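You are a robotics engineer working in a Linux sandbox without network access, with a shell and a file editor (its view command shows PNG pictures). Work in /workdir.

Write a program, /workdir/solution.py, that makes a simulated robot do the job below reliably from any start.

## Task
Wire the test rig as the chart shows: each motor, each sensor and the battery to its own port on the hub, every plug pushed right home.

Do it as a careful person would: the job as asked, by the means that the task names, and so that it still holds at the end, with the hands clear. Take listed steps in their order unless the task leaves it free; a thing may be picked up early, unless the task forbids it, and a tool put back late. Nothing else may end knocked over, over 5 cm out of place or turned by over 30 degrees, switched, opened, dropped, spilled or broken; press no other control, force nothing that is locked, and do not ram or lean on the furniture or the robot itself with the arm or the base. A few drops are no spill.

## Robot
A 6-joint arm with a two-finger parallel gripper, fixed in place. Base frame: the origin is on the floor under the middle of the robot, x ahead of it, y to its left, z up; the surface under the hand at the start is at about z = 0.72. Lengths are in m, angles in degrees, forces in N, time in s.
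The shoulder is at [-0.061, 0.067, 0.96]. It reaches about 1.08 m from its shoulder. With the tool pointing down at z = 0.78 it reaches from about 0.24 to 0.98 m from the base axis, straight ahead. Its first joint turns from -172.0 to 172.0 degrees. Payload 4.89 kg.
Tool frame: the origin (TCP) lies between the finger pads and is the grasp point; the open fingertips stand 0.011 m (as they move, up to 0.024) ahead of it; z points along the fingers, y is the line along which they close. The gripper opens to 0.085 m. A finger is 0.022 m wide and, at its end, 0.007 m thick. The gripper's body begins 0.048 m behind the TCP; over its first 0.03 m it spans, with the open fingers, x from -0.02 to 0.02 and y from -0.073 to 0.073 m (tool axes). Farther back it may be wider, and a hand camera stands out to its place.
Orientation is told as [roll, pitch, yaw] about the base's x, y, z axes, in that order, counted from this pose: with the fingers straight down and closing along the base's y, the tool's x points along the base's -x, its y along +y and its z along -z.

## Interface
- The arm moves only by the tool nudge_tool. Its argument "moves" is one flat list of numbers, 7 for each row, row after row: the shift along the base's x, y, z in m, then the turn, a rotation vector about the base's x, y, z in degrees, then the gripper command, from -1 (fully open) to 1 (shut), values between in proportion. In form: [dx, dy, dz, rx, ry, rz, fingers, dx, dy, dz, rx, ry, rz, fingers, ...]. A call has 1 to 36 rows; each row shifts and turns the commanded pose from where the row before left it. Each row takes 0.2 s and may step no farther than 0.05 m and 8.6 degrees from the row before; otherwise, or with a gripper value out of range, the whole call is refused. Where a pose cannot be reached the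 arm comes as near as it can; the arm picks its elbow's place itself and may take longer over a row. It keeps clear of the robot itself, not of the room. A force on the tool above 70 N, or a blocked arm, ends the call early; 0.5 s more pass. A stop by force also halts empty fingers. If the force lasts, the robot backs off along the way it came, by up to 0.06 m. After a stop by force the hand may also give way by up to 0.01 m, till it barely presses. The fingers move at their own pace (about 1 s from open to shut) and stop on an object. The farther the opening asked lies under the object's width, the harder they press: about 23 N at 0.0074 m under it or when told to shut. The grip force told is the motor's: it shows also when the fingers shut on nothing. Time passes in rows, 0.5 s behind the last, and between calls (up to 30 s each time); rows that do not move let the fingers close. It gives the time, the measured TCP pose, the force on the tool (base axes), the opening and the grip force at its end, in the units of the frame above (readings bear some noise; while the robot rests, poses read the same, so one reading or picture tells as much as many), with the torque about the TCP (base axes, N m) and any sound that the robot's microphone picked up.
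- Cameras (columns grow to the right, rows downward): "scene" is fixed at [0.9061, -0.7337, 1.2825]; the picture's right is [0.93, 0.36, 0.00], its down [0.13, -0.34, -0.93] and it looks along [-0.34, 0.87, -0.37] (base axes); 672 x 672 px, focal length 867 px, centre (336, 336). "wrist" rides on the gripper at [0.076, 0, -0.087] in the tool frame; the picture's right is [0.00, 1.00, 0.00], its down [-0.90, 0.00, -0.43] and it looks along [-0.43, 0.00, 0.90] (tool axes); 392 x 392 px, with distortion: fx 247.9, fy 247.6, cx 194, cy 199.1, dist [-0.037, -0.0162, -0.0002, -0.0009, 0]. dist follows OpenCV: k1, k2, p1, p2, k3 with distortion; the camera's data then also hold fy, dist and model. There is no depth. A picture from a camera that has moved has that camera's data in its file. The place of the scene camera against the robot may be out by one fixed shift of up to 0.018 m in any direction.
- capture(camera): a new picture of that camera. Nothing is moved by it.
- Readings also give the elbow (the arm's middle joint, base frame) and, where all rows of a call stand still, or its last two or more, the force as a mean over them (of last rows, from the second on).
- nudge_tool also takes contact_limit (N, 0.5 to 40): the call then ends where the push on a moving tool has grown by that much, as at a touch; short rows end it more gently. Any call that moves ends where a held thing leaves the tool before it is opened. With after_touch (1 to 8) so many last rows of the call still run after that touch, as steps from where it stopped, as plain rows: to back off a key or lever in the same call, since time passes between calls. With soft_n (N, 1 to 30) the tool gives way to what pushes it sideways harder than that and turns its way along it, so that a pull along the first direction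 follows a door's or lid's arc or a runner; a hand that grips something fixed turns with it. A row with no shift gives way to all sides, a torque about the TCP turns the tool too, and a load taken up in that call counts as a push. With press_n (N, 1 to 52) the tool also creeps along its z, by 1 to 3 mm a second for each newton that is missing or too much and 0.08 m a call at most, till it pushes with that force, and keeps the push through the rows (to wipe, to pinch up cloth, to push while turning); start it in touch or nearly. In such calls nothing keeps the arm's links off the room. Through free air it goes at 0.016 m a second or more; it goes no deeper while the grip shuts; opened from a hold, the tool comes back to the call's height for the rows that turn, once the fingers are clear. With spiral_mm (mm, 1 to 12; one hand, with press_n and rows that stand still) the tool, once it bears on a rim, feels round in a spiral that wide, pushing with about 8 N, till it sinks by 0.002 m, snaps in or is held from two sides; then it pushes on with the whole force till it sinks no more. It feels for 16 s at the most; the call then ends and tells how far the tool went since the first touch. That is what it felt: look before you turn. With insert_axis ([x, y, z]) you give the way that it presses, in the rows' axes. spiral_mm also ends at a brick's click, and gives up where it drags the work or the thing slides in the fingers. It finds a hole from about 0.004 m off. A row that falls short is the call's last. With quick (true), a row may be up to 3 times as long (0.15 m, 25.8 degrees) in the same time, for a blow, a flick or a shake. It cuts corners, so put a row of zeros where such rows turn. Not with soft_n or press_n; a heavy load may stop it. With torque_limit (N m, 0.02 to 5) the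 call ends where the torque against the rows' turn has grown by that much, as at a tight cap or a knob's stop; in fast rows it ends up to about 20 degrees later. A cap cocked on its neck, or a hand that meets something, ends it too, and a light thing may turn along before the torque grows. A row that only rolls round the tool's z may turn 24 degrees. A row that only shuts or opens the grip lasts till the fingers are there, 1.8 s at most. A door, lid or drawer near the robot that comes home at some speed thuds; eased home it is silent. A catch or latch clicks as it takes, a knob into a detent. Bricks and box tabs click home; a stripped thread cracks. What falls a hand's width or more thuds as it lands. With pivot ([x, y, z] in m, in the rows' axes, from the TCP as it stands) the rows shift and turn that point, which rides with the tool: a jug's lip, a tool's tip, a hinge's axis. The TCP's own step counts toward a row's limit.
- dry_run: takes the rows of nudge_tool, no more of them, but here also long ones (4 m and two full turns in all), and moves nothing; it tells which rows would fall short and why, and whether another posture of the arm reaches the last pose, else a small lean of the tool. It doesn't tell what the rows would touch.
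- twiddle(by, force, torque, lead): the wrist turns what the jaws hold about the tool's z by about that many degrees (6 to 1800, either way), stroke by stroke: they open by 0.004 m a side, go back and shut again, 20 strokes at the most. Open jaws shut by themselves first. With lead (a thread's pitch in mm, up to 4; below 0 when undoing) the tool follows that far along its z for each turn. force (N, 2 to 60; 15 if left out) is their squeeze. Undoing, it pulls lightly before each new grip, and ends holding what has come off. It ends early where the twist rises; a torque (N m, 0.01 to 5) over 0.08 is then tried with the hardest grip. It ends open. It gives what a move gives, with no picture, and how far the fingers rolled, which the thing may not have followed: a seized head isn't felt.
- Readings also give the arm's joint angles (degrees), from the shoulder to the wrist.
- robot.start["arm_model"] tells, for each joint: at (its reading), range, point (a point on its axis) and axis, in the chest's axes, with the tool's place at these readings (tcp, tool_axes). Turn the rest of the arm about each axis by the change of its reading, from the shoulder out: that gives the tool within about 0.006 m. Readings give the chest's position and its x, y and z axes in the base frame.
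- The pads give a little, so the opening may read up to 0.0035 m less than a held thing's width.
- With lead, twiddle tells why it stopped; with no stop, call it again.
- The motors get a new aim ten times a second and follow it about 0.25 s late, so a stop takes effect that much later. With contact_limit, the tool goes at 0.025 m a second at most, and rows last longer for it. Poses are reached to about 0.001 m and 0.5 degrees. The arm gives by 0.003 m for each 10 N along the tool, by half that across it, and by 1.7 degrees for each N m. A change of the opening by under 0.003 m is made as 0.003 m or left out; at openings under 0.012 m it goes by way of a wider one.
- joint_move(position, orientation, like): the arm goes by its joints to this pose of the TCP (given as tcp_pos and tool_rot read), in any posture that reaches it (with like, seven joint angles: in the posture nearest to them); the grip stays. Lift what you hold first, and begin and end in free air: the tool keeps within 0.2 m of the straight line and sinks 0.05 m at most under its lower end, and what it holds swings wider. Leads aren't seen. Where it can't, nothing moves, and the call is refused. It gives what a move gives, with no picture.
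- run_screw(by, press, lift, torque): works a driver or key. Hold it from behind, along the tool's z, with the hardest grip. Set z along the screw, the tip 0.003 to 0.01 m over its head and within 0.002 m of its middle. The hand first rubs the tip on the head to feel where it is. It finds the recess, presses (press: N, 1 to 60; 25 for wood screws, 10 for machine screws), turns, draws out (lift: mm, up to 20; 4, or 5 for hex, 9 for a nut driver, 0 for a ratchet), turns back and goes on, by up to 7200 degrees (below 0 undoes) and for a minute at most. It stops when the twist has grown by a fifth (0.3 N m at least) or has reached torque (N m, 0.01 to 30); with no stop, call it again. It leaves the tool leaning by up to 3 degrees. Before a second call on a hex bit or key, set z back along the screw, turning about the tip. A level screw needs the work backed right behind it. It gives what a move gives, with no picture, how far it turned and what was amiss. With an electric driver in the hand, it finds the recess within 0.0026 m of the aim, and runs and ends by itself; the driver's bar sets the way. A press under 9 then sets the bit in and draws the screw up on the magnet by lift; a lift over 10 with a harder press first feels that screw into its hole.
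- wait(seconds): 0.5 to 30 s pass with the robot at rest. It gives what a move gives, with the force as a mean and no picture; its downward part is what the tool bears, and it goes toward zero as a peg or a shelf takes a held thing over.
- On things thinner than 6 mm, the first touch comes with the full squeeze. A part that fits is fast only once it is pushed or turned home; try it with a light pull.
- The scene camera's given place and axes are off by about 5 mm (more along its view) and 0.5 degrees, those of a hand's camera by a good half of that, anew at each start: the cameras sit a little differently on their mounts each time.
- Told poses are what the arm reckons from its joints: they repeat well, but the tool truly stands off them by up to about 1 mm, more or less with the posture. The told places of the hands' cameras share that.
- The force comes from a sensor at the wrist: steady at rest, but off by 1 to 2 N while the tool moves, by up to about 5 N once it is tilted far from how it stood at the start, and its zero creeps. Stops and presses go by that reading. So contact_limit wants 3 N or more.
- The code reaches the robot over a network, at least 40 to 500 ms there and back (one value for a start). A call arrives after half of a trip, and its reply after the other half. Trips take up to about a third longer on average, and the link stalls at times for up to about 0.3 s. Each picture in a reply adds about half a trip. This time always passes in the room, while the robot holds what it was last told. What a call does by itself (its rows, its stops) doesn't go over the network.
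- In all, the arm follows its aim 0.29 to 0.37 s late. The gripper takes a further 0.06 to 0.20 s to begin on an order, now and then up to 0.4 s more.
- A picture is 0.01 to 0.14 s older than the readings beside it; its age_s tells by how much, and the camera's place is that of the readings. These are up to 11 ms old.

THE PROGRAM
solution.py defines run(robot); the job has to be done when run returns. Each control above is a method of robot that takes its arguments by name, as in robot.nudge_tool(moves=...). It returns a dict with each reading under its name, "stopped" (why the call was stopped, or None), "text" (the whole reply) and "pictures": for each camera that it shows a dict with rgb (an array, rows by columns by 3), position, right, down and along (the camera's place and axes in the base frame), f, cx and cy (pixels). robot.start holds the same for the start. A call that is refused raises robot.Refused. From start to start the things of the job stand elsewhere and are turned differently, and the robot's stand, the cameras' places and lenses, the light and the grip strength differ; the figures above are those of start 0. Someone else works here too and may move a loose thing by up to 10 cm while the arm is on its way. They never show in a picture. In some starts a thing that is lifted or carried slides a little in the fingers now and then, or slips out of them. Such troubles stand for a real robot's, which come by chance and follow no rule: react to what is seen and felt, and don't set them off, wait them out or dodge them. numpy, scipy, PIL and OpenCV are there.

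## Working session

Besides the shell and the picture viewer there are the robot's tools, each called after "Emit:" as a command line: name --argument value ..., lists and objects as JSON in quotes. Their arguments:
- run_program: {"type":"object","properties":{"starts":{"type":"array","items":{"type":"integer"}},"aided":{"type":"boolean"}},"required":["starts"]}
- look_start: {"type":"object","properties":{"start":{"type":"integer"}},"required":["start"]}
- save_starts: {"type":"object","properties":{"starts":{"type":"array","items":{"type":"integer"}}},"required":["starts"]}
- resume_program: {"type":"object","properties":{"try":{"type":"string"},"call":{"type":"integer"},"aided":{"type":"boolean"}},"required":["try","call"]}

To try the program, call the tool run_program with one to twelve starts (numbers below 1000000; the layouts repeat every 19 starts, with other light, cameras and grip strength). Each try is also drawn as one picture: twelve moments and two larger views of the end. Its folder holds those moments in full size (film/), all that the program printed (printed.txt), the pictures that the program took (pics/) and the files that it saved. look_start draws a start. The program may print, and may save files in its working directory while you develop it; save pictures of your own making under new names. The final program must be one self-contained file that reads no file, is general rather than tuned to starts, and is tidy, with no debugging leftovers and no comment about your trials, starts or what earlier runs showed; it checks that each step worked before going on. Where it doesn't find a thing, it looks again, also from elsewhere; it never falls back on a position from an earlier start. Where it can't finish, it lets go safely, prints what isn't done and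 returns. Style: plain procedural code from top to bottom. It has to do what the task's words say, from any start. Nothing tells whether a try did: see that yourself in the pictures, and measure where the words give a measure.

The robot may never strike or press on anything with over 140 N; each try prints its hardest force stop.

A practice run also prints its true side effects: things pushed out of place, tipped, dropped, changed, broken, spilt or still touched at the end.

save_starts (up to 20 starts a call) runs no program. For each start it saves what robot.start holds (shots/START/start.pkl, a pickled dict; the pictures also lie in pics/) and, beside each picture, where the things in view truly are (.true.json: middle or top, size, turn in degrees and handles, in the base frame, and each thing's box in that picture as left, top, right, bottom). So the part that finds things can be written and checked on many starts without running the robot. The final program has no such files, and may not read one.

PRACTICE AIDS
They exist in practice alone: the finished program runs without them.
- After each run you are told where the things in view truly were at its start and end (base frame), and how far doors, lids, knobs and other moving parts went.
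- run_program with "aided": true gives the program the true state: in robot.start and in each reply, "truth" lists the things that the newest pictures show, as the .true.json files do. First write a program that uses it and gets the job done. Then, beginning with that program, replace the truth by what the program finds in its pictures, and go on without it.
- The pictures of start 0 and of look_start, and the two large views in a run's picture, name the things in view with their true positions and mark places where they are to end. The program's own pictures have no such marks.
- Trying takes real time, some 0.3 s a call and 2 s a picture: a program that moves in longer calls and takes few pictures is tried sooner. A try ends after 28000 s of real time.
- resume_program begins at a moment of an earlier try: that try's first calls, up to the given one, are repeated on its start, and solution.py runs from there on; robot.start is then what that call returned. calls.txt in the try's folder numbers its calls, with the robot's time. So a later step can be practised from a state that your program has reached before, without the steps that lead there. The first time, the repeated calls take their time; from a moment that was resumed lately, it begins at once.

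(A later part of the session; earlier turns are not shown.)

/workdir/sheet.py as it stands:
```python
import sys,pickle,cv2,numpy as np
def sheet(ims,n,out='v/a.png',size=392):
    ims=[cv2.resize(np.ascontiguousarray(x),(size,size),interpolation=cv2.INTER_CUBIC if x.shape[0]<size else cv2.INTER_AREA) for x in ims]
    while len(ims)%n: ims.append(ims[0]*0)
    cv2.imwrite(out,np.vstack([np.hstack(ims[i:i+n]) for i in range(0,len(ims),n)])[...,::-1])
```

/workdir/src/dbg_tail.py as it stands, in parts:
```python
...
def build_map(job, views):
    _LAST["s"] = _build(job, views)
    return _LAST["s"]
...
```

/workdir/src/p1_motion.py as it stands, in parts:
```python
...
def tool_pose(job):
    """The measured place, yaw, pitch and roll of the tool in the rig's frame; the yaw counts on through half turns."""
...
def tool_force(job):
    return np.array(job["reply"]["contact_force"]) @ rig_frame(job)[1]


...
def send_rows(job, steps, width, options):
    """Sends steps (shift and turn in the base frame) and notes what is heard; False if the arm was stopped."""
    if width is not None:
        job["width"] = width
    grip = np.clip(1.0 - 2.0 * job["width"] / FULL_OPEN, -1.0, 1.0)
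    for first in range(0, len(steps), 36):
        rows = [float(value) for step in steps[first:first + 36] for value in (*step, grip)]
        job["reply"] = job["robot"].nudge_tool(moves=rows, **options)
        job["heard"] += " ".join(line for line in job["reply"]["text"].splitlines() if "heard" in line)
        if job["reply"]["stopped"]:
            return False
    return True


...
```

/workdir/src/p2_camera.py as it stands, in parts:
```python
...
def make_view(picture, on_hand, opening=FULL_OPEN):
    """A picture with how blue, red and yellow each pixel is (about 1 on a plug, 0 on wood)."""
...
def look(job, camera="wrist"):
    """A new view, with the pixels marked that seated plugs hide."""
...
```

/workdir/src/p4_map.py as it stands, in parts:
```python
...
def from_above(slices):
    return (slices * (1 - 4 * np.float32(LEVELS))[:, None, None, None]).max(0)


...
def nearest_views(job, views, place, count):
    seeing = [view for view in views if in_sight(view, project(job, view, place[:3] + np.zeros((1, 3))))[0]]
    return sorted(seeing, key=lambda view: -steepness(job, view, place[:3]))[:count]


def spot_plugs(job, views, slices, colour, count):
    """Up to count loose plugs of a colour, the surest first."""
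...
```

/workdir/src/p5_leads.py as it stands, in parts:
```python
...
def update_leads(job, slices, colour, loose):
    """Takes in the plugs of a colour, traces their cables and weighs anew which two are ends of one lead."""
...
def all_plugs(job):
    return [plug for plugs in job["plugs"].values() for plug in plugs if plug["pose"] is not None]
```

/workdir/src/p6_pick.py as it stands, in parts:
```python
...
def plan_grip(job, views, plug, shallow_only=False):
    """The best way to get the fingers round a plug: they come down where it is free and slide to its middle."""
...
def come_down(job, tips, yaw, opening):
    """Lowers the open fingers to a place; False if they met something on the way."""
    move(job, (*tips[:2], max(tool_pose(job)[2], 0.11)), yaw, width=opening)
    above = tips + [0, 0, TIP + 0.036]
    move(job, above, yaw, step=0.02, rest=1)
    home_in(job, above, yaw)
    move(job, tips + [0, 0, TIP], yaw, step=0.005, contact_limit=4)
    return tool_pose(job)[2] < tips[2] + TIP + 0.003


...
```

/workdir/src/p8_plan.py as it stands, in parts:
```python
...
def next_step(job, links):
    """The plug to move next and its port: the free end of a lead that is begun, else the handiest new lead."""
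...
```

```bash
cd /workdir; cat > off.py <<'E'
import pickle,time,glob,sys,os
for f in sorted(glob.glob('/workdir/src/p[0-9]*.py')): exec(compile(open(f).read(),f,'exec'))
np.set_printoptions(precision=4,suppress=True,linewidth=200)
cv2.setNumThreads(1)
from sheet import sheet
def note(*a): print(*a)
def load_old(d):
    L=pickle.load(open(d+'/log.pkl','rb'));rig,mount=pickle.load(open(d+'/cal.pkl','rb'))
    job=dict(rig=rig,mount=mount,seated=[],plugs={},odds={},tries={});V=[];w=0.085
    for n,k,r in L:
        if 'gripper_width' in r: w=r['gripper_width']
        if n=='capture' and k['camera']=='wrist': V.append((r['pictures']['wrist'],w))
    return job,V,L
def read_log(d):
    f=open(d+'/log.pkl','rb');L=[]
    while True:
        try: L.append(pickle.load(f))
        except Exception: return L
def pic(L,i):
    c,p=list(L[i][2]['pictures'].items())[0]
    return dict(p,rgb=cv2.imdecode(p['rgb'],1))
def last_reply(L,i):
    while 'tcp_pos' not in L[i][2]: i-=1
    return L[i][2]
def job_at(d,i):
    fs=sorted(glob.glob(d+'/job_*.pkl'));fs=[f for f in fs if int(f[-8:-4])<=i] or fs[:1]
    return pickle.load(open(fs[-1],'rb'))
def view_at(job,L,i):
    class R:
        def capture(s,camera): return dict(pictures={camera:pic(L,i)})
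    return look(dict(job,robot=R(),reply=last_reply(L,i)),L[i][1]['camera'])
def caps(L,a,b): return [i for i in range(a,min(b+1,len(L))) if L[i][0]=='capture']
def show_map(t):
    t=np.clip(t,0,1);im=np.full(t.shape,40.,np.float32)
    for c,rgb in enumerate(((70,130,255),(255,40,40),(255,230,0))): im=im*(1-t[...,c:c+1])+t[...,c:c+1]*np.array(rgb)
    return im.astype(np.uint8)
E
cat > b4.py <<'E'
exec(open('off.py').read())
links=[('LEFT','M2'),('RIGHT','M3'),('ARM','M1'),('BATTERY','PWR'),('TOUCH','S3'),('COLOUR','S1'),('RANGE','S2')]
for s in (0,1,2,4,9,12,13,15):
    job,V,L=load_old(f'runs/006_start{s}');t0=time.time()
    views=[make_view(p,True,w) for p,w in V[-10:]]
    sl=build_map(job,views);t1=time.time();txt=''
    job['views']=views;job['clutter']=from_above(sl).max(2)
    for c in range(3):
        update_leads(job,sl,c,spot_plugs(job,views,sl,c,(6,2,6)[c]))
        o=sorted(job['odds'][c].values());txt+=f' m{o[1:2]}'[:6]
        P=sorted(job['plugs'][c],key=lambda p:-p['pose'][1])
        txt+=str([[k for k,q in enumerate(P) if q is p['mate']][0] for p in P])
    t2=time.time()
    plug,name=next_step(job,links);t3=time.time()
    print(s,txt,name,plug['pose'][:2].round(3),np.round([t1-t0,t2-t1,t3-t2],1))
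    print('   ',[round(plan_grip(job,nearest_views(job,views,p['pose'],4),p)['cost'],0) for p in sorted(all_plugs(job),key=lambda p:(p['colour'],-p['pose'][1]))])
E
python3 b4.py
```

```text
0  m[60][1, 0, 3, 2, 5, 4] m[][1, 0] m[60][1, 0, 4, 5, 2, 3] S1 [-0.115 -0.024] [2.4 8.  0.7]
    [1.0, 1.0, 1.0, 1.0, 36.0, 27.0, inf, 2.0, 1.0, 1.0, 6.0, 24.0, 23.0, 77.0]
1  m[60][1, 0, 3, 2, 5, 4] m[][1, 0] m[np.[1, 0, 3, 2, 5, 4] BATTERY [-0.12  -0.029] [2.5 7.4 0.7]
    [1.0, 20.0, inf, 1.0, 1.0, 1.0, 1.0, 1.0, 18.0, 2.0, 1.0, 1.0, 5.0, 1.0]
2  m[60][1, 0, 4, 5, 2, 3] m[][1, 0] m[np.[1, 0, 3, 2, 5, 4] TOUCH [-0.066 -0.253] [2.1 7.8 0.7]
    [inf, 1.0, 53.0, 1.0, 91.0, 17.0, 1.0, 1.0, 1.0, 1.0, 1.0, 1.0, 23.0, 1.0]
4  m[60][1, 0, 3, 2, 5, 4] m[][1, 0] m[np.[1, 0, 3, 2, 5, 4] TOUCH [-0.153 -0.232] [2.4 7.  0.7]
    [1.0, 1.0, 1.0, 4.0, 50.0, 1.0, 26.0, inf, 37.0, 1.0, 2.0, 1.0, 1.0, 1.0]
9  m[np.[1, 0, 3, 2, 5, 4] m[][1, 0] m[60][2, 3, 0, 1, 5, 4] BATTERY [-0.065 -0.028] [2.3 8.9 0.7]
    [1.0, 3.0, 1.0, 1.0, inf, inf, 1.0, 1.0, 19.0, 31.0, 19.0, 14.0, 21.0, 15.0]
12  m[np.[1, 0, 3, 2, 5, 4] m[][1, 0] m[60][1, 0, 3, 2, 5, 4] BATTERY [-0.111 -0.015] [2.5 7.2 0.7]
    [1.0, 1.0, 1.0, 1.0, 1.0, 1.0, 1.0, 1.0, 16.0, 3.0, 22.0, 1.0, 1.0, 1.0]
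13  m[60][1, 0, 4, 5, 2, 3] m[][1, 0] m[np.[1, 0, 3, 2, 5, 4] M1 [-0.044  0.138] [2.4 8.3 0.7]
    [30.0, 6.0, inf, 17.0, inf, 4.0, 19.0, 24.0, 40.0, 38.0, 24.0, 19.0, 27.0, 21.0]
15  m[np.[1, 0, 3, 2, 5, 4] m[][1, 0] m[60][1, 0, 3, 2, 5, 4] PWR [-0.052 -0.002] [2.7 8.7 1.1]
    [1.0, 1.0, 1.0, 1.0, 1.0, 1.0, 1.0, 1.0, 21.0, 16.0, 1.0, 1.0, 23.0, 8.0]
```

Emit:
run_program --starts '[0,2,12,15]' --aided true

```text
start 0: the program ran to its end; ended at 1609 s after 1044 calls; force stops 0; side effects: none; picture: runs/008_start0/film.png
truly, at the start (base frame, m): blue lead middle [0.256, 0.481, 0.723]; blue plug middle [0.284, 0.605, 0.727], turned -24.0 degrees; blue plug middle [0.33, 0.585, 0.727], turned -24.0 degrees; blue lead middle [0.336, 0.407, 0.723]; blue plug middle [0.394, 0.52, 0.727], turned -39.0 degrees; blue plug middle [0.433, 0.488, 0.727], turned -39.0 degrees; blue lead middle [0.379, 0.288, 0.725]; blue plug middle [0.435, 0.407, 0.727], turned -36.0 degrees; blue plug middle [0.469, 0.371, 0.727], turned -39.0 degrees; red lead middle [0.433, 0.375, 0.728]; red plug middle [0.539, 0.438, 0.727], turned -72.0 degrees; red plug middle [0.555, 0.391, 0.727], turned -71.0 degrees; yellow lead middle [0.44, 0.232, 0.724]; yellow plug middle [0.533, 0.314, 0.727], turned -60.0 degrees; yellow plug middle [0.559, 0.272, 0.727], turned -61.0 degrees; yellow lead middle [0.668, 0.118, 0.725]
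truly, at the end (base frame, m): blue lead middle [0.374, 0.472, 0.736]; blue plug middle [0.353, 0.639, 0.752], turned -45.0 degrees; blue plug middle [0.54, 0.453, 0.752], turned -45.0 degrees; blue lead middle [0.458, 0.396, 0.738]; blue plug middle [0.46, 0.533, 0.752], turned -45.0 degrees; blue plug middle [0.516, 0.477, 0.752], turned -45.0 degrees; blue lead middle [0.415, 0.423, 0.737]; blue plug middle [0.406, 0.586, 0.752], turned -45.0 degrees; blue plug middle [0.564, 0.428, 0.752], turned -45.0 degrees; red lead middle [0.559, 0.274, 0.737]; red plug middle [0.587, 0.403, 0.752], turned -45.0 degrees; red plug middle [0.718, 0.272, 0.752], turned -45.0 degrees; yellow lead middle [0.668, 0.112, 0.729]; yellow plug middle [0.577, 0.284, 0.728], turned -4.0 degrees; yellow plug middle [0.797, 0.123, 0.729], turned -42.0 degrees; yellow lead middle [0.684, 0.119, 0.728]
167.6 -232.9    7.5 -160.5    0.     0. ] {'cost': inf}
[636]   pulled True
[681] survey 22  B[2.6, 2.2] m60 Y[2.9, 2.2] m45 cpu 19
[681] t=1043 S3 [-174. -215.]
[689]   pose [-174.  -214.8    7.5   15.1    0.     0. ] {'cost': 46.1477, 'along': -0.03, 'hold': -0.008, 'opening': 0.023}
[701]   pulled True
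[722] survey 10  B[2.7, 2.4] m60 Y[3.0, 2.9] m60 cpu 9
[722] t=1110 TOUCH [-167. -233.]
[730]   pose [-167.6 -233.2    7.5   19.3    0.     0. ] {'cost': 1.0, 'along': -0.004, 'hold': -0.004, 'opening': 0.026}
[737]   opening 0.0179 held [  3.8   0.  -18.7   0.    0.    0. ] shed True
[738]   bias [ 2.6  0.  -3.5 -0.9 -5.2 -0.6] 0.94
[743]    aim 0 0 slid [ 0.3 -0.3 -0.1 -0.1  2.5 -0.1] 0.94
[765] survey 8  Y[3.0] m60 cpu 5
[765] t=1179 S3 [-182. -153.]
[773]   pose [-181.9 -153.2    7.5   64.6    0.     0. ] {'cost': 3.0, 'along': -0.004, 'hold': -0.004, 'opening': 0.026}
[780]   opening 0.0179 held [  3.5   0.  -22.    0.    0.1   0. ] shed True
[781]   bias [ 2.6 -0.1 -3.   0.3  0.8 -0.3] 1.0
[786]    aim 0 0 slid [-0.1  0.2  0.8 -0.6  0.1 -0.3] 0.99
[812] survey 10  B[2.6, 2.3] m60 Y[] m60 cpu 9
[812] t=1253 RIGHT [-135.    0.]
[820]   pose [-135.3    0.4    7.5   98.6    0.     0. ] {'cost': inf}
[829]   pulled True
[850] survey 10  B[3.5, 3.1] m60 cpu 8
[850] t=1312 RIGHT [-142.  -57.]
[858]   pose [-142.1  -57.4    7.5   97.8    0.     0. ] {'cost': 1.0, 'along': -0.004, 'hold': -0.004, 'opening': 0.026}
[865]   opening 0.0179 held [  4.    0.  -19.    0.    0.2   0. ] shed False
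[866]   bias [ 1.5 -0.  -1.9  0.7 -0.5  0.3] 0.98
[871]    aim 0 0 slid [ 0.1  0.3  0.6 -0.5  3.  -0. ] 1.0
[897] survey 10  B[2.9] m60 cpu 5
[897] t=1393 M3 [-11.  23.]
[905]   pose [-11.4  22.4   8.8  86.6   5.1  -3.5] {'cost': inf}
[913]   pulled True
[930] survey 8  B[2.9] m60 cpu 5
[930] t=1436 M3 [-12.  25.]
[938]   pose [-11.6  25.1   7.5  86.3   0.    0. ] {'cost': inf}
[947]   pulled True
[964] survey 8  B[3.4] m60 cpu 6
[964] t=1487 M3 [-29. -55.]
[972]   pose [-28.7 -54.8   9.1 -28.1   4.    3.1] {'cost': inf}
[983]   pulled True
[1000] survey 8  B[3.6] m60 cpu 7
[1000] t=1537 M3 [-86. -24.]
[1008]   pose [-86.1 -23.9   7.5 -24.8   0.    0. ] {'cost': 3.0, 'along': -0.004, 'hold': -0.004, 'opening': 0.026}
[1014]   opening 0.0179 held [  4.1   0.  -22.8   0.   -0.1   0. ] shed False
[1015]   bias [ 1.9  0.1 -1.8 -0.4  4.3 -0.3] 1.0
[1019]    aim 0 0 slid [-0.8  0.2  1.3 -0.1  1.6  0.3] 1.0
[1043] survey 8  B[] m60 cpu 7
[1043] seated 14 t=1600
real 2178 cpu 227

start 2: the program ran to its end; ended at 1561 s after 922 calls; force stops 0; side effects: none; picture: runs/008_start2/film.png
truly, at the start (base frame, m): blue lead middle [0.322, 0.619, 0.723]; blue plug middle [0.434, 0.679, 0.727], turned -73.0 degrees; blue plug middle [0.448, 0.631, 0.727], turned -73.0 degrees; blue lead middle [0.384, 0.342, 0.724]; blue plug middle [0.482, 0.422, 0.727], turned -62.0 degrees; blue plug middle [0.506, 0.378, 0.727], turned -62.0 degrees; blue lead middle [0.467, 0.366, 0.723]; blue plug middle [0.566, 0.446, 0.727], turned -62.0 degrees; blue plug middle [0.589, 0.401, 0.727], turned -62.0 degrees; red lead middle [0.594, 0.325, 0.723]; red plug middle [0.665, 0.429, 0.727], turned -46.0 degrees; red plug middle [0.7, 0.392, 0.727], turned -46.0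 degrees; yellow lead middle [0.669, 0.183, 0.724]; yellow plug middle [0.706, 0.311, 0.727], turned -22.0 degrees; yellow plug middle [0.742, 0.272, 0.727], turned -20.0 degrees; yellow lead middle [0.729, 0.149, 0.724]
truly, at the end (base frame, m): blue lead middle [0.478, 0.509, 0.737]; blue plug middle [0.459, 0.675, 0.752], turned -45.0 degrees; blue plug middle [0.646, 0.488, 0.752], turned -46.0 degrees; blue lead middle [0.513, 0.463, 0.736]; blue plug middle [0.512, 0.622, 0.752], turned -45.0 degrees; blue plug middle [0.67, 0.464, 0.752], turned -45.0 degrees; blue lead middle [0.506, 0.455, 0.734]; blue plug middle [0.565, 0.569, 0.752], turned -45.0 degrees; blue plug middle [0.622, 0.512, 0.752], turned -45.0 degrees; red lead middle [0.753, 0.28, 0.743]; red plug middle [0.693, 0.438, 0.752], turned -44.0 degrees; red plug middle [0.824, 0.308, 0.752], turned -45.0 degrees; yellow lead middle [0.791, 0.226, 0.742]; yellow plug middle [0.741, 0.391, 0.752], turned -45.0 degrees; yellow plug middle [0.965, 0.167, 0.752], turned -45.0 degrees; yellow lead middle [0.74, 0.228, 0.731]
 56.8   0.    0. ] {'cost': 1.0, 'along': -0.004, 'hold': -0.004, 'opening': 0.026}
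[669]   opening 0.018 held [  4.   -0.  -19.1   0.    0.    0. ] shed False
[670]   bias [ 1.4  0.3 -1.9 -0.4  0.7 -0.5] 0.87
[674]    aim 0 0 slid [ 0.1 -0.2 -0.5  0.2 -1.7  0.7] 0.84
[695] survey 6  B[3.4, 3.2] m60 cpu 5
[695] t=1180 M3 [-150.  112.]
[703]   pose [-149.9  111.6    7.5  -15.5    0.     0. ] {'cost': inf}
[715]   pulled True
[728] survey 6  B[3.5, 3.3] m60 cpu 6
[728] t=1232 M3 [-225.  110.]
[736]   pose [-225.5  109.8   11.6    7.9   -5.4   10.8] {'cost': 15.6, 'along': -0.01, 'hold': -0.008, 'opening': 0.026}
[741]   opening 0.0192 held [  8.2  -0.  -22.    0.   -5.5   0. ] shed True
[742]   bias [ 2.7  0.1 -3.5 -0.4 -3.9  5.5] 0.84
[748]    aim 0 0 slid [ 1.2 -0.1 -0.8  0.1 -1.  -1.1] 0.76
[755]    aim 0 0.002 slid [-0.9 -0.1  1.1 -0.4  1.5 -3.1] 0.84
[759]    aim 0 -0.002 slid [-0.5  0.2 -0.   0.4 -0.1 -1.8] 0.91
[765]    aim 0.002 0 slid [-0.9  0.2  0.4  0.2 -0.2 -2.5] 0.86
[769]    aim -0.002 0 slid [-0.8  0.3  0.1  0.6  0.2 -2.6] 0.83
[774]    aim 0 0.004 slid [-0.6  0.3  0.3  0.9 -1.7 -2.3] 0.85
[780]    aim 0 -0.004 slid [-0.7  0.1  0.6  0.6 -0.5 -3. ] 0.85
[783]   put down None
[801] survey 6  B[3.6, 2.8] m60 cpu 7
[801] t=1352 M3 [-72.  34.]
[809]   pose [-72.2  34.3   7.5   2.6   0.    0. ] {'cost': 3.0, 'along': -0.004, 'hold': -0.004, 'opening': 0.026}
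[816]   opening 0.018 held [  4.4   0.  -22.    0.    0.2   0. ] shed False
[817]   bias [ 2.6  0.1 -3.5 -0.2 -3.1  1.3] 0.97
[821]    aim 0 0 slid [-0.3  0.1  0.5  0.4 -0.4 -0.2] 0.92
[843] survey 8  B[3.1] m60 cpu 6
[843] t=1420 RIGHT [-174.  151.]
[851]   pose [-174.5  151.4    7.5   30.7    0.     0. ] {'cost': 18.2274, 'along': -0.014, 'hold': -0.008, 'opening': 0.023}
[856]   opening 0.018 held [  8.1   0.  -21.5   0.   -0.1   0. ] shed True
[857]   bias [ 1.2  0.4 -1.1  0.2  1.8  0.3] 0.84
[858]   put down stopped in row 9: the force on the tool changed by as much as was asked; the commanded pose now lies on the row's line, as far along as the tool got
[880] survey 8  B[3.2] m60 cpu 5
[880] t=1481 RIGHT [-183.  124.]
[888]   pose [-182.5  124.6    7.5   87.     0.     0. ] {'cost': 9.4054, 'along': 0.0, 'hold': -0.002, 'opening': 0.026}
[894]   opening 0.018 held [  1.6   0.  -22.1   0.   -0.4   0. ] shed False
[895]   bias [ 0.9  0.4 -1.1  0.2  0.9 -0.4] 0.89
[899]    aim 0 0 slid [ 0.7 -0.2 -0.9 -0.2 -1.   0.6] 0.84
[921] survey 8  B[] m60 cpu 6
[921] seated 14 t=1552
real 1988 cpu 184

start 12: the program ran to its end; ended at 1541 s after 936 calls; force stops 0; side effects: none; picture: runs/008_start12/film.png
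truly, at the start (base frame, m): blue lead middle [0.267, 0.54, 0.724]; blue plug middle [0.284, 0.672, 0.727], turned -19.0 degrees; blue plug middle [0.326, 0.645, 0.727], turned -14.0 degrees; blue lead middle [0.247, 0.497, 0.724]; blue plug middle [0.359, 0.557, 0.728], turned -74.0 degrees; blue plug middle [0.372, 0.51, 0.727], turned -77.0 degrees; blue lead middle [0.356, 0.385, 0.723]; blue plug middle [0.422, 0.493, 0.727], turned -43.0 degrees; blue plug middle [0.459, 0.459, 0.727], turned -43.0 degrees; red lead middle [0.433, 0.313, 0.723]; red plug middle [0.489, 0.425, 0.727], turned -38.0 degrees; red plug middle [0.529, 0.394, 0.727], turned -38.0 degrees; yellow lead middle [0.556, 0.223, 0.723]; yellow plug middle [0.587, 0.342, 0.727], turned -22.0 degrees; yellow plug middle [0.633, 0.323, 0.727], turned -22.0 degrees; yellow lead middle [0.57, 0.097, 0.723]
truly, at the end (base frame, m): blue lead middle [0.373, 0.543, 0.738]; blue plug middle [0.353, 0.71, 0.752], turned -45.0 degrees; blue plug middle [0.54, 0.523, 0.752], turned -45.0 degrees; blue lead middle [0.408, 0.498, 0.734]; blue plug middle [0.406, 0.656, 0.751], turned -45.0 degrees; blue plug middle [0.564, 0.499, 0.752], turned -45.0 degrees; blue lead middle [0.396, 0.495, 0.733]; blue plug middle [0.46, 0.604, 0.752], turned -45.0 degrees; blue plug middle [0.516, 0.548, 0.752], turned -45.0 degrees; red lead middle [0.618, 0.312, 0.735]; red plug middle [0.587, 0.474, 0.752], turned -44.0 degrees; red plug middle [0.718, 0.343, 0.752], turned -45.0 degrees; yellow lead middle [0.63, 0.267, 0.734]; yellow plug middle [0.659, 0.402, 0.752], turned -45.0 degrees; yellow plug middle [0.771, 0.29, 0.752], turned -45.0 degrees; yellow lead middle [0.646, 0.278, 0.736]
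, 'opening': 0.026}
[633]   opening 0.0181 held [  8.1  -0.  -22.1   0.   -0.1   0. ] shed False
[634]   bias [ 2.6  0.3 -3.3 -0.6 -2.4  0.3] 0.99
[639]    aim 0 0 slid [-0.3 -0.1 -0.4  0.1 -1.2  0.3] 1.0
[671] survey 12  B[] m60 Y[3.2, 3.2, 2.9, 2.8] m60 cpu 9
[671] t=1095 RANGE [-152. -358.]
[679]   pose [-151.7 -358.1    7.5   25.5    0.     0. ] {'cost': 1.0, 'along': -0.004, 'hold': -0.004, 'opening': 0.026}
[683]   opening 0.0181 held [  4.2   0.  -18.6   0.   -0.1   0. ] shed False
[684]   bias [ 2.6  0.1 -3.3 -0.7 -4.2 -0.4] 0.95
[688]    aim 0 0 slid [ 1.  -0.2 -1.3  0.1 -4.   0.5] 0.96
[713] survey 8  Y[3.2, 3.0, 2.9] m52 cpu 6
[713] t=1168 S2 [-141. -225.]
[721]   pose [-141.2 -225.9    7.5   34.1    0.     0. ] {'cost': 10.6, 'along': 0.0, 'hold': -0.002, 'opening': 0.026}
[724]   opening 0.0 held [  0.4  -0.  -30.1   0.    0.    0. ] shed False
[743] survey 8  Y[3.2, 3.1, 3.0] m52 cpu 6
[743] t=1213 S2 [-138. -218.]
[751]   pose [-137.4 -218.5    7.5   54.1    0.     0. ] {'cost': 10.3463, 'along': 0.002, 'hold': -0.002, 'opening': 0.026}
[760]   pulled True
[777] survey 8  Y[3.2, 3.1, 3.0] m57 cpu 6
[777] t=1267 S2 [-183. -254.]
[785]   pose [-182.4 -254.3    7.5   65.9    0.     0. ] {'cost': 3.0, 'along': -0.004, 'hold': -0.004, 'opening': 0.026}
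[789]   opening 0.0181 held [  3.8   0.  -22.3   0.    0.    0. ] shed False
[790]   bias [ 2.4  0.5 -3.4  0.1 -4.9  0.3] 1.0
[795]    aim 0 0 slid [ 0.4 -0.7 -0.8 -0.4 -3.2 -0.1] 0.98
[819] survey 8  Y[3.0, 3.0] m60 cpu 7
[819] t=1340 TOUCH [ -88. -138.]
[827]   pose [ -88.1 -138.7    7.5   17.7    0.     0. ] {'cost': 16.7526, 'along': 0.01, 'hold': -0.002, 'opening': 0.023}
[835]   opening 0.0181 held [  1.5   0.  -21.4   0.    0.1   0. ] shed False
[836]   bias [ 2.3  0.3 -3.4 -0.1 -5.5 -0.5] 0.79
[840]    aim 0 0 slid [ 0.6 -0.4 -0.9 -0.1  0.4  0.4] 0.89
[862] survey 8  Y[2.5] m60 cpu 7
[862] t=1411 S3 [-107.  -93.]
[870]   pose [-107.5  -93.5    7.5   22.6    0.     0. ] {'cost': 94.2996, 'along': -0.008, 'hold': -0.008, 'opening': 0.023}
[879]   pulled True
[896] survey 8  Y[3.1] m60 cpu 6
[896] t=1467 S3 [-186.  -98.]
[904]   pose [-186.   -98.6    7.5   51.6    0.     0. ] {'cost': 3.0, 'along': -0.004, 'hold': -0.004, 'opening': 0.026}
[908]   opening 0.0181 held [  3.8   0.  -21.6   0.    0.5   0. ] shed False
[909]   bias [ 3.4  0.4 -4.4 -0.1 -6.4 -0. ] 0.97
[913]    aim 0 0 slid [-0.3 -0.2 -0.4 -0.3 -3.4  0.3] 0.94
[935] survey 8  Y[] m60 cpu 6
[935] seated 14 t=1534
real 1920 cpu 190

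start 15: the program ran to its end; ended at 2712 s after 1930 calls; force stops 0; side effects: none; picture: runs/008_start15/film.png
truly, at the start (base frame, m): blue lead middle [0.368, 0.555, 0.723]; blue plug middle [0.417, 0.672, 0.727], turned -34.0 degrees; blue plug middle [0.459, 0.644, 0.727], turned -34.0 degrees; blue lead middle [0.434, 0.51, 0.723]; blue plug middle [0.505, 0.615, 0.727], turned -46.0 degrees; blue plug middle [0.54, 0.58, 0.727], turned -46.0 degrees; blue lead middle [0.524, 0.439, 0.723]; blue plug middle [0.586, 0.548, 0.727], turned -37.0 degrees; blue plug middle [0.625, 0.519, 0.727], turned -43.0 degrees; red lead middle [0.582, 0.389, 0.723]; red plug middle [0.667, 0.481, 0.727], turned -56.0 degrees; red plug middle [0.697, 0.441, 0.727], turned -54.0 degrees; yellow lead middle [0.685, 0.328, 0.723]; yellow plug middle [0.754, 0.432, 0.727], turned -45.0 degrees; yellow plug middle [0.79, 0.397, 0.727], turned -45.0 degrees; yellow lead middle [0.635, 0.209, 0.723]
truly, at the end (base frame, m): blue lead middle [0.478, 0.58, 0.739]; blue plug middle [0.459, 0.745, 0.752], turned -45.0 degrees; blue plug middle [0.646, 0.559, 0.752], turned -45.0 degrees; blue lead middle [0.51, 0.522, 0.733]; blue plug middle [0.566, 0.639, 0.752], turned -45.0 degrees; blue plug middle [0.622, 0.583, 0.752], turned -45.0 degrees; blue lead middle [0.514, 0.533, 0.737]; blue plug middle [0.513, 0.692, 0.752], turned -45.0 degrees; blue plug middle [0.67, 0.535, 0.752], turned -45.0 degrees; red lead middle [0.703, 0.349, 0.732]; red plug middle [0.693, 0.51, 0.752], turned -46.0 degrees; red plug middle [0.824, 0.379, 0.752], turned -45.0 degrees; yellow lead middle [0.752, 0.333, 0.741]; yellow plug middle [0.717, 0.485, 0.752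], turned -45.0 degrees; yellow plug middle [0.921, 0.281, 0.752], turned -45.0 degrees; yellow lead middle [0.727, 0.288, 0.732]
m 0 -0.004 slid [ 2.6  0.5  0.8  0.4 -3.9 -4.6] 0.79
[1584]   put down None
[1606] survey 8  Y[2.8, 2.7, 2.6] m2 cpu 7
[1606] t=2235 S1 [-26. -98.]
[1614]   pose [-25.2 -97.7   7.5   2.9   0.    0. ] {'cost': inf}
[1622]   pulled True
[1639] survey 8  Y[2.8, 2.6, 2.5] m3 cpu 8
[1639] t=2279 S1 [-29. -99.]
[1647]   pose [-28.4 -98.5   7.5   3.3   0.    0. ] {'cost': inf}
[1655]   pulled True
[1672] survey 8  Y[2.8, 2.6, 2.5] m3 cpu 6
[1672] t=2323 S1 [-31. -98.]
[1680]   pose [-30.7 -97.8   7.5   3.5   0.    0. ] {'cost': inf}
[1688]   pulled True
[1705] survey 8  Y[2.9, 2.6, 2.5] m3 cpu 7
[1705] t=2366 S1 [-33. -99.]
[1713]   pose [-33.5 -98.8   7.6   4.1  -0.2  -6.8] {'cost': inf}
[1725]   pulled True
[1742] survey 8  Y[2.7, 2.6, 2.6] m1 cpu 7
[1742] t=2417 S1 [ -81. -130.]
[1750]   pose [ -80.1 -129.7    7.5 -186.5    0.     0. ] {'cost': 11.6845, 'along': 0.01, 'hold': -0.002, 'opening': 0.026}
[1755]   opening 0.0179 held [ -2.1  -0.  -22.5   0.    0.1   0. ] shed False
[1777] survey 8  Y[3.1, 3.1, 2.5] m19 cpu 7
[1777] t=2471 COLOUR [ -71. -328.]
[1785]   pose [ -71.  -327.8    8.6  -28.7   -1.6   10.2] {'cost': inf}
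[1794]   pulled True
[1811] survey 8  Y[3.3, 2.8, 2.8] m29 cpu 7
[1811] t=2521 COLOUR [-138. -315.]
[1819]   pose [-137.7 -314.9   10.   -58.    13.4    1.9] {'cost': 1.0, 'along': -0.004, 'hold': -0.004, 'opening': 0.026}
[1823]   opening 0.0179 held [  4.7  -0.  -18.4   0.   13.4   0. ] shed False
[1824]   bias [ 2.8  0.1 -3.2 -0.3 -2.3 -0.5] 0.91
[1828]    aim 0 0 slid [ 0.9  0.1 -1.   0.  -1.7  0.3] 0.98
[1850] survey 8  Y[3.1, 2.9] m51 cpu 7
[1850] t=2577 S1 [-134.  -25.]
[1858]   pose [-134.   -24.5    9.3  -23.1    1.3   -9.6] {'cost': 35.7905, 'along': -0.026, 'hold': -0.008, 'opening': 0.023}
[1863]   opening 0.0189 held [  8.3  -0.  -22.1   0.    1.2   0. ] shed True
[1864]   bias [-1.8  0.9  3.7 -1.   2.1 -0.8] 0.38
[1868]   put down stopped in row 9: the force on the tool changed by as much as was asked; the commanded pose now lies on the row's line, as far along as the tool got
[1890] survey 8  Y[3.1, 2.8] m50 cpu 7
[1890] t=2642 S1 [ -59. -110.]
[1898]   pose [ -59.1 -110.1   11.7  -32.5   19.4   -1.4] {'cost': 3.0, 'along': -0.004, 'hold': -0.004, 'opening': 0.026}
[1902]   opening 0.0179 held [  4.    0.  -21.7   0.   19.3   0. ] shed False
[1903]   bias [ 2.7  0.2 -3.5  0.3 -1.1  1.1] 1.0
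[1907]    aim 0 0 slid [ 0.9  0.  -1.2 -0.4 -1.  -0.5] 1.0
[1929] survey 8  Y[3.0] m42 cpu 7
[1929] seated 13 t=2704
real 3997 cpu 333
```

```bash
cd /workdir; cat > maps.py <<'E'
import sys,glob,cv2,numpy as np
d=sys.argv[1];a,b=int(sys.argv[2]),int(sys.argv[3]);x0,x1=(int(sys.argv[4]),int(sys.argv[5])) if len(sys.argv)>4 else (130,1130)
fs=[f for f in sorted(glob.glob(d+'/map_*.png')) if a<=int(f[-8:-4])<=b];o=[]
for f in fs:
    im=cv2.imread(f);im[395:430,130:230]=40;im=im[15:345,x0:x1].copy();cv2.putText(im,f[-8:-4],(5,320),0,0.7,(255,255,255),2);im[-1]=200;im[:,-1]=200;o.append(im)
n=max(1,2000//(x1-x0))
while len(o)%n:o.append(o[0]*0)
im=np.vstack([np.hstack(o[i:i+n]) for i in range(0,len(o),n)]);cv2.imwrite('v/a.png',im);print(len(fs),im.shape)
E
cat > brief.py <<'E'
import sys,re
f=sys.argv[1];a=int(sys.argv[2]) if len(sys.argv)>2 else 0;b=int(sys.argv[3]) if len(sys.argv)>3 else 1e9
import os
p=f+'/notes.txt' if os.path.exists(f+'/notes.txt') else f+'/printed.txt'
out=''
for l in open(p):
    m=re.match(r'\[(\d+)\] +(.*)',l)
    if not m or not a<=int(m[1])<=b: continue
    t=re.sub(r'\s+',' ',m[2]).replace('[ ','[').replace(' ]',']')
    if t.startswith('survey'): out+='\n'+m[1]+' '+re.sub(r' cpu.*','',t[7:])
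    elif t.startswith('t='): out+=' | '+t.split()[1]
    elif t.startswith('pose'): 
        v=re.findall(r'-?[\d.]+(?:e-?\d+)?|inf',t);out+=' (%s) c%s'%(' '.join('%.0f'%float(x) for x in v[:6]),'%.0f'%float(v[6]))+(' a%.0f h%.0f'%(float(v[7])*1e3,float(v[8])*1e3) if len(v)>8 else '')
    elif t.startswith('opening'): out+=' w%.1f'%(float(t.split()[1])*1e3)+(' shed' if 'True' in t else '')
    elif t.startswith('bias'): out+=' b'+t.split()[-1]
    elif t.startswith('aim'): out+=' A'
    else: out+=' '+t[:34]
print(out)
E
python3 brief.py runs/008_start15
```

```text
 [('LEFT', 'M2'), ('RIGHT', 'M3'), 
62 10 B[3.6, 3.6, 3.6, 3.6, 3.6, 3.5] m38 R[3.4, 3.4] m Y[3.3, 3.3, 3.2, 3.2, 3.2, 3.1] m60 | PWR (-52 -2 8 -11 0 0) c3 a-4 h-4 w17.9 b1.0 A
103 6 R[3.4] m | BATTERY (-59 -52 8 -6 0 0) c1 a-4 h-4 w17.9 b1.0 A A
152 10 B[3.6, 3.6, 3.6, 3.5, 3.5, 3.5] m24 R[] m Y[3.3, 3.3, 3.2, 3.2, 3.2, 3.1] m60 | M3 (-58 55 8 2 0 0) c3 a-4 h-4 w17.9 b1.0 A
187 6 B[3.6, 3.6, 3.6, 3.5, 3.5] m24 | RIGHT (-64 102 8 7 0 0) c1 a-4 h-4 w17.9 b1.0 A
236 10 B[3.6, 3.6, 3.5, 3.3] m24 Y[3.3, 3.3, 3.2, 3.2, 3.2, 3.1] m60 | M1 (-74 158 8 -1 0 0) c1 a-4 h-4 w17.9 b1.0 A
273 6 B[3.6, 3.5, 3.4] m47 | ARM (-74 208 8 0 0 0) c1 a-4 h-4 w17.9 b1.0 A
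319 10 B[3.5, 3.4] m60 Y[3.3, 3.3, 3.2, 3.2, 3.2, 3.1] m60 | LEFT (-96 309 8 11 0 0) c1 a-4 h-4 w17.9 b1.0 A
354 6 B[3.3] m60 | M2 (-86 260 8 11 0 0) c30 a-28 h-8 pulled True
385 6 B[3.4] m60 | M2 (-97 257 8 -27 0 0) c5 a-8 h-8 w17.9 b0.84 A A A A A A A put down None
459 8 B[3.4] m60 | M2 (-132 29 9 -49 5 0) c3 a-4 h-4 w17.9 b1.0 A
502 10 B[] m60 Y[3.3, 3.3, 3.2, 3.2, 3.2, 3.1] m60 | TOUCH (-163 -241 8 -22 0 0) c1 a-4 h-4 w17.9 b0.99 A
541 8 Y[3.3, 3.3, 3.2, 3.2, 2.7] m30 | S3 (-116 -172 8 27 0 0) c22 a-16 h-8 w17.9 shed b0.94 A
583 8 Y[3.3, 3.2, 3.2, 2.8] m52 | RANGE (-41 -362 7 -11 -3 -5) c3 a-4 h-4 w17.9 b1.0 A A A A A A A put down None
672 8 Y[3.3, 3.2, 3.2, 2.8] m53 | RANGE (-75 -400 8 -4 0 0) c3 a-4 h-4 w17.9 b1.0 A A A A A A A put down None
757 8 Y[3.3, 3.3, 3.2, 2.8] m54 | RANGE (-75 -360 8 2 0 0) c4 a-4 h-4 w17.9 b0.98 A A A A A A A put down None
845 8 Y[3.3, 3.2, 3.2, 2.9] m55 | S2 (-31 -313 8 -1 0 0) c17 a-18 h-8 w17.9 shed b1.0 A
890 8 Y[3.3, 3.3, 2.8] m56 | RANGE (-89 -375 8 -66 0 0) c1 a-4 h-4 w17.9 b0.87 A A A A A A A put down None
977 8 Y[3.3, 3.2, 2.8] m52 | RANGE (-73 -316 8 -29 0 0) c1 a-4 h-4 w17.9 b0.99 A A A A A A A put down None
1060 8 Y[3.2, 3.2, 2.8] m36 | RANGE (-26 -309 8 -27 0 0) cinf pulled True
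1094 8 Y[3.3, 3.2, 2.8] m30 | RANGE (-82 -337 8 -44 0 0) c1 a-4 h-4 w17.9 b0.9 A A A A A A A put down None
1181 8 Y[3.3, 3.2, 2.8] m45 | RANGE (-109 -372 8 -51 0 0) c1 a-4 h-4 w17.9 b0.92 A A A A A A A put down None
1268 8 Y[3.3, 3.2, 2.8] m41 | RANGE (-66 -321 8 -16 0 0) c4 a-4 h-4 w17.9 b1.0 A A A A A A A put down None
1355 8 Y[3.3, 3.2, 2.8] m55 | COLOUR (-3 1 -1 2 8 0) c-0 a0 h0 w17.9 b0.9 A A A A A A A put down None
1436 8 Y[3.3, 3.2, 2.8] m13 | COLOUR (-110 -384 9 -58 1 10) c1 a-4 h-4 w18.9 b0.86 A A A A A A A put down None
1506 8 Y[3.2, 3.2, 2.8] m12 | COLOUR (-127 -363 9 -44 1 11) c1 a-4 h-4 w18.9 b0.92
1538 8 Y[3.3, 3.2, 2.8] m12 | COLOUR (-127 -363 10 -45 4 10) c1 a-4 h-4 w18.9 b0.93 A A A A A A A put down None
1606 8 Y[2.8, 2.7, 2.6] m2 | S1 (-25 -98 8 3 0 0) cinf pulled True
1639 8 Y[2.8, 2.6, 2.5] m3 | S1 (-28 -98 8 3 0 0) cinf pulled True
1672 8 Y[2.8, 2.6, 2.5] m3 | S1 (-31 -98 8 4 0 0) cinf pulled True
1705 8 Y[2.9, 2.6, 2.5] m3 | S1 (-34 -99 8 4 -0 -7) cinf pulled True
1742 8 Y[2.7, 2.6, 2.6] m1 | S1 (-80 -130 8 -186 0 0) c12 a10 h-2 w17.9
1777 8 Y[3.1, 3.1, 2.5] m19 | COLOUR (-71 -328 9 -29 -2 10) cinf pulled True
1811 8 Y[3.3, 2.8, 2.8] m29 | COLOUR (-138 -315 10 -58 13 2) c1 a-4 h-4 w17.9 b0.91 A
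1850 8 Y[3.1, 2.9] m51 | S1 (-134 -24 9 -23 1 -10) c36 a-26 h-8 w18.9 shed b0.38 put down stopped in row 9: the for
1890 8 Y[3.1, 2.8] m50 | S1 (-59 -110 12 -32 19 -1) c3 a-4 h-4 w17.9 b1.0 A
1929 8 Y[3.0] m42 seated 13 t=2704
```

```bash
cd /workdir; cat > b5.py <<'E'
exec(open('off.py').read())
L=read_log('runs/008_start15');ims=[]
def crop(i,c=(194,140),h=60):
    im=pic(L,i)['rgb'][c[1]-h:c[1]+h,c[0]-h:c[0]+h].copy();im=cv2.resize(im,(392,392),interpolation=cv2.INTER_CUBIC);cv2.putText(im,str(i),(5,25),0,0.8,(255,255,255),2);return im
for a in (502,583,845,1811):
    c=caps(L,a+1,a+40)
    ims+=[crop(c[1],(194,90),45),crop(c[3],(194,205),45),crop(c[4],(194,205),60),crop(c[5],(194,205),60)]
sheet(ims,4)
for i in range(596,625):
    n,k,r=L[i]
    if n=='nudge_tool':
        job=job_at('runs/008_start15',i);job['reply']=r;print(i,(tool_pose(job)*[1e3,1e3,1e3,1,1,1]).round(1),tool_force(job).round(1),r['gripper_width'],k.get('contact_limit'),[l for l in r['text'].splitlines() if 'heard' in l],bool(r['stopped']))
E
python3 b5.py
```

```text
596 [ -44.6 -360.4   29.3  -11.     0.     0.2] [1.3 0.1 0.3] 0.0179 None [] False
598 [ -44.3 -360.8   74.7  -11.     0.1    0.2] [ 1.5  0.5 -0.5] 0.0179 6 [] False
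599 [ -59.9 -360.    75.8  -11.    -0.1   -0.5] [1.6 0.1 0. ] 0.0179 6 [] False
600 [ -73.3 -384.4   75.2   -0.     2.8    0.1] [1.8 0.2 0. ] 0.0179 6 [] False
601 [ -37.1 -382.1   59.1   -0.1    2.6    0. ] [ 1.   0.3 -0.2] 0.0179 6 [] False
603 [ -37.  -382.2   59.3   -0.1    2.6    0. ] [ 0.6  0.2 -0.2] 0.0179 6 [] False
604 [ -35.2 -382.4   56.8   -0.1    2.4   -0.4] [ 1.1 -0.   0. ] 0.0179 None [] False
605 [ -34.4 -381.9   55.9   -0.1    2.3   -0.4] [ 0.7 -0.1 -0.2] 0.0179 None [] False
606 [ -34.5 -382.    55.     0.4    2.3   -0.4] [ 1.1 -0.3  0.3] 0.0179 None [] False
607 [ -32.4 -381.1   54.8    0.4    2.1   -0.6] [ 0.8 -0.4 -0.2] 0.0179 21 [] False
608 [ -32.5 -381.2   54.9    0.4    2.1   -0.6] [ 0.6 -0.2 -0.3] 0.0179 None [] False
610 [ -32.9 -381.8   55.5    0.2    2.1   -0.5] [ 0.8 -0.2 -0.3] 0.0179 6 [] False
611 [ -33.  -381.8   55.6   -0.1    2.1   -0.5] [ 0.6  0.1 -0.1] 0.0179 None [] False
612 [ -33.  -381.8   55.6   -0.1    2.1   -0.5] [ 0.9 -0.1 -0.1] 0.0179 None [] False
613 [ -33.  -381.8   55.6   -0.1    2.1   -0.5] [ 1.  -0.  -0.3] 0.0179 None [] False
614 [ -31.5 -380.9   55.7   -0.1    1.7   -0.2] [ 1.2 -0.2 -0.2] 0.0179 21 [] False
615 [ -32.8 -380.9   55.8   -0.1    1.9   -0.1] [ 1.3 -0.1 -0.3] 0.0179 None [] False
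617 [ -32.5 -381.4   54.7    0.4    2.1   -0.6] [ 1.6 -0.  -0.2] 0.0179 6 [] False
618 [ -32.5 -381.1   53.4    0.4    2.1   -0.5] [1.4 0.4 0. ] 0.0179 None [] False
619 [ -33.2 -382.    53.5   -0.1    2.1   -0.5] [1.3 0.4 0. ] 0.0179 None [] False
620 [ -33.2 -382.    53.6   -0.1    2.1   -0.5] [1.3 0.4 0.3] 0.0179 None [] False
621 [ -31.6 -380.5   52.5   -0.1    2.    -0.6] [ 1.1 -0.5  0.1] 0.0179 21 [] False
622 [ -31.6 -380.5   52.5   -0.1    2.    -0.6] [ 1.1 -0.6  0.1] 0.0179 None [] False
624 [ -32.5 -381.4   54.1   -0.1    2.1   -0.5] [ 1.3  0.1 -0.2] 0.0179 6 [] False
```

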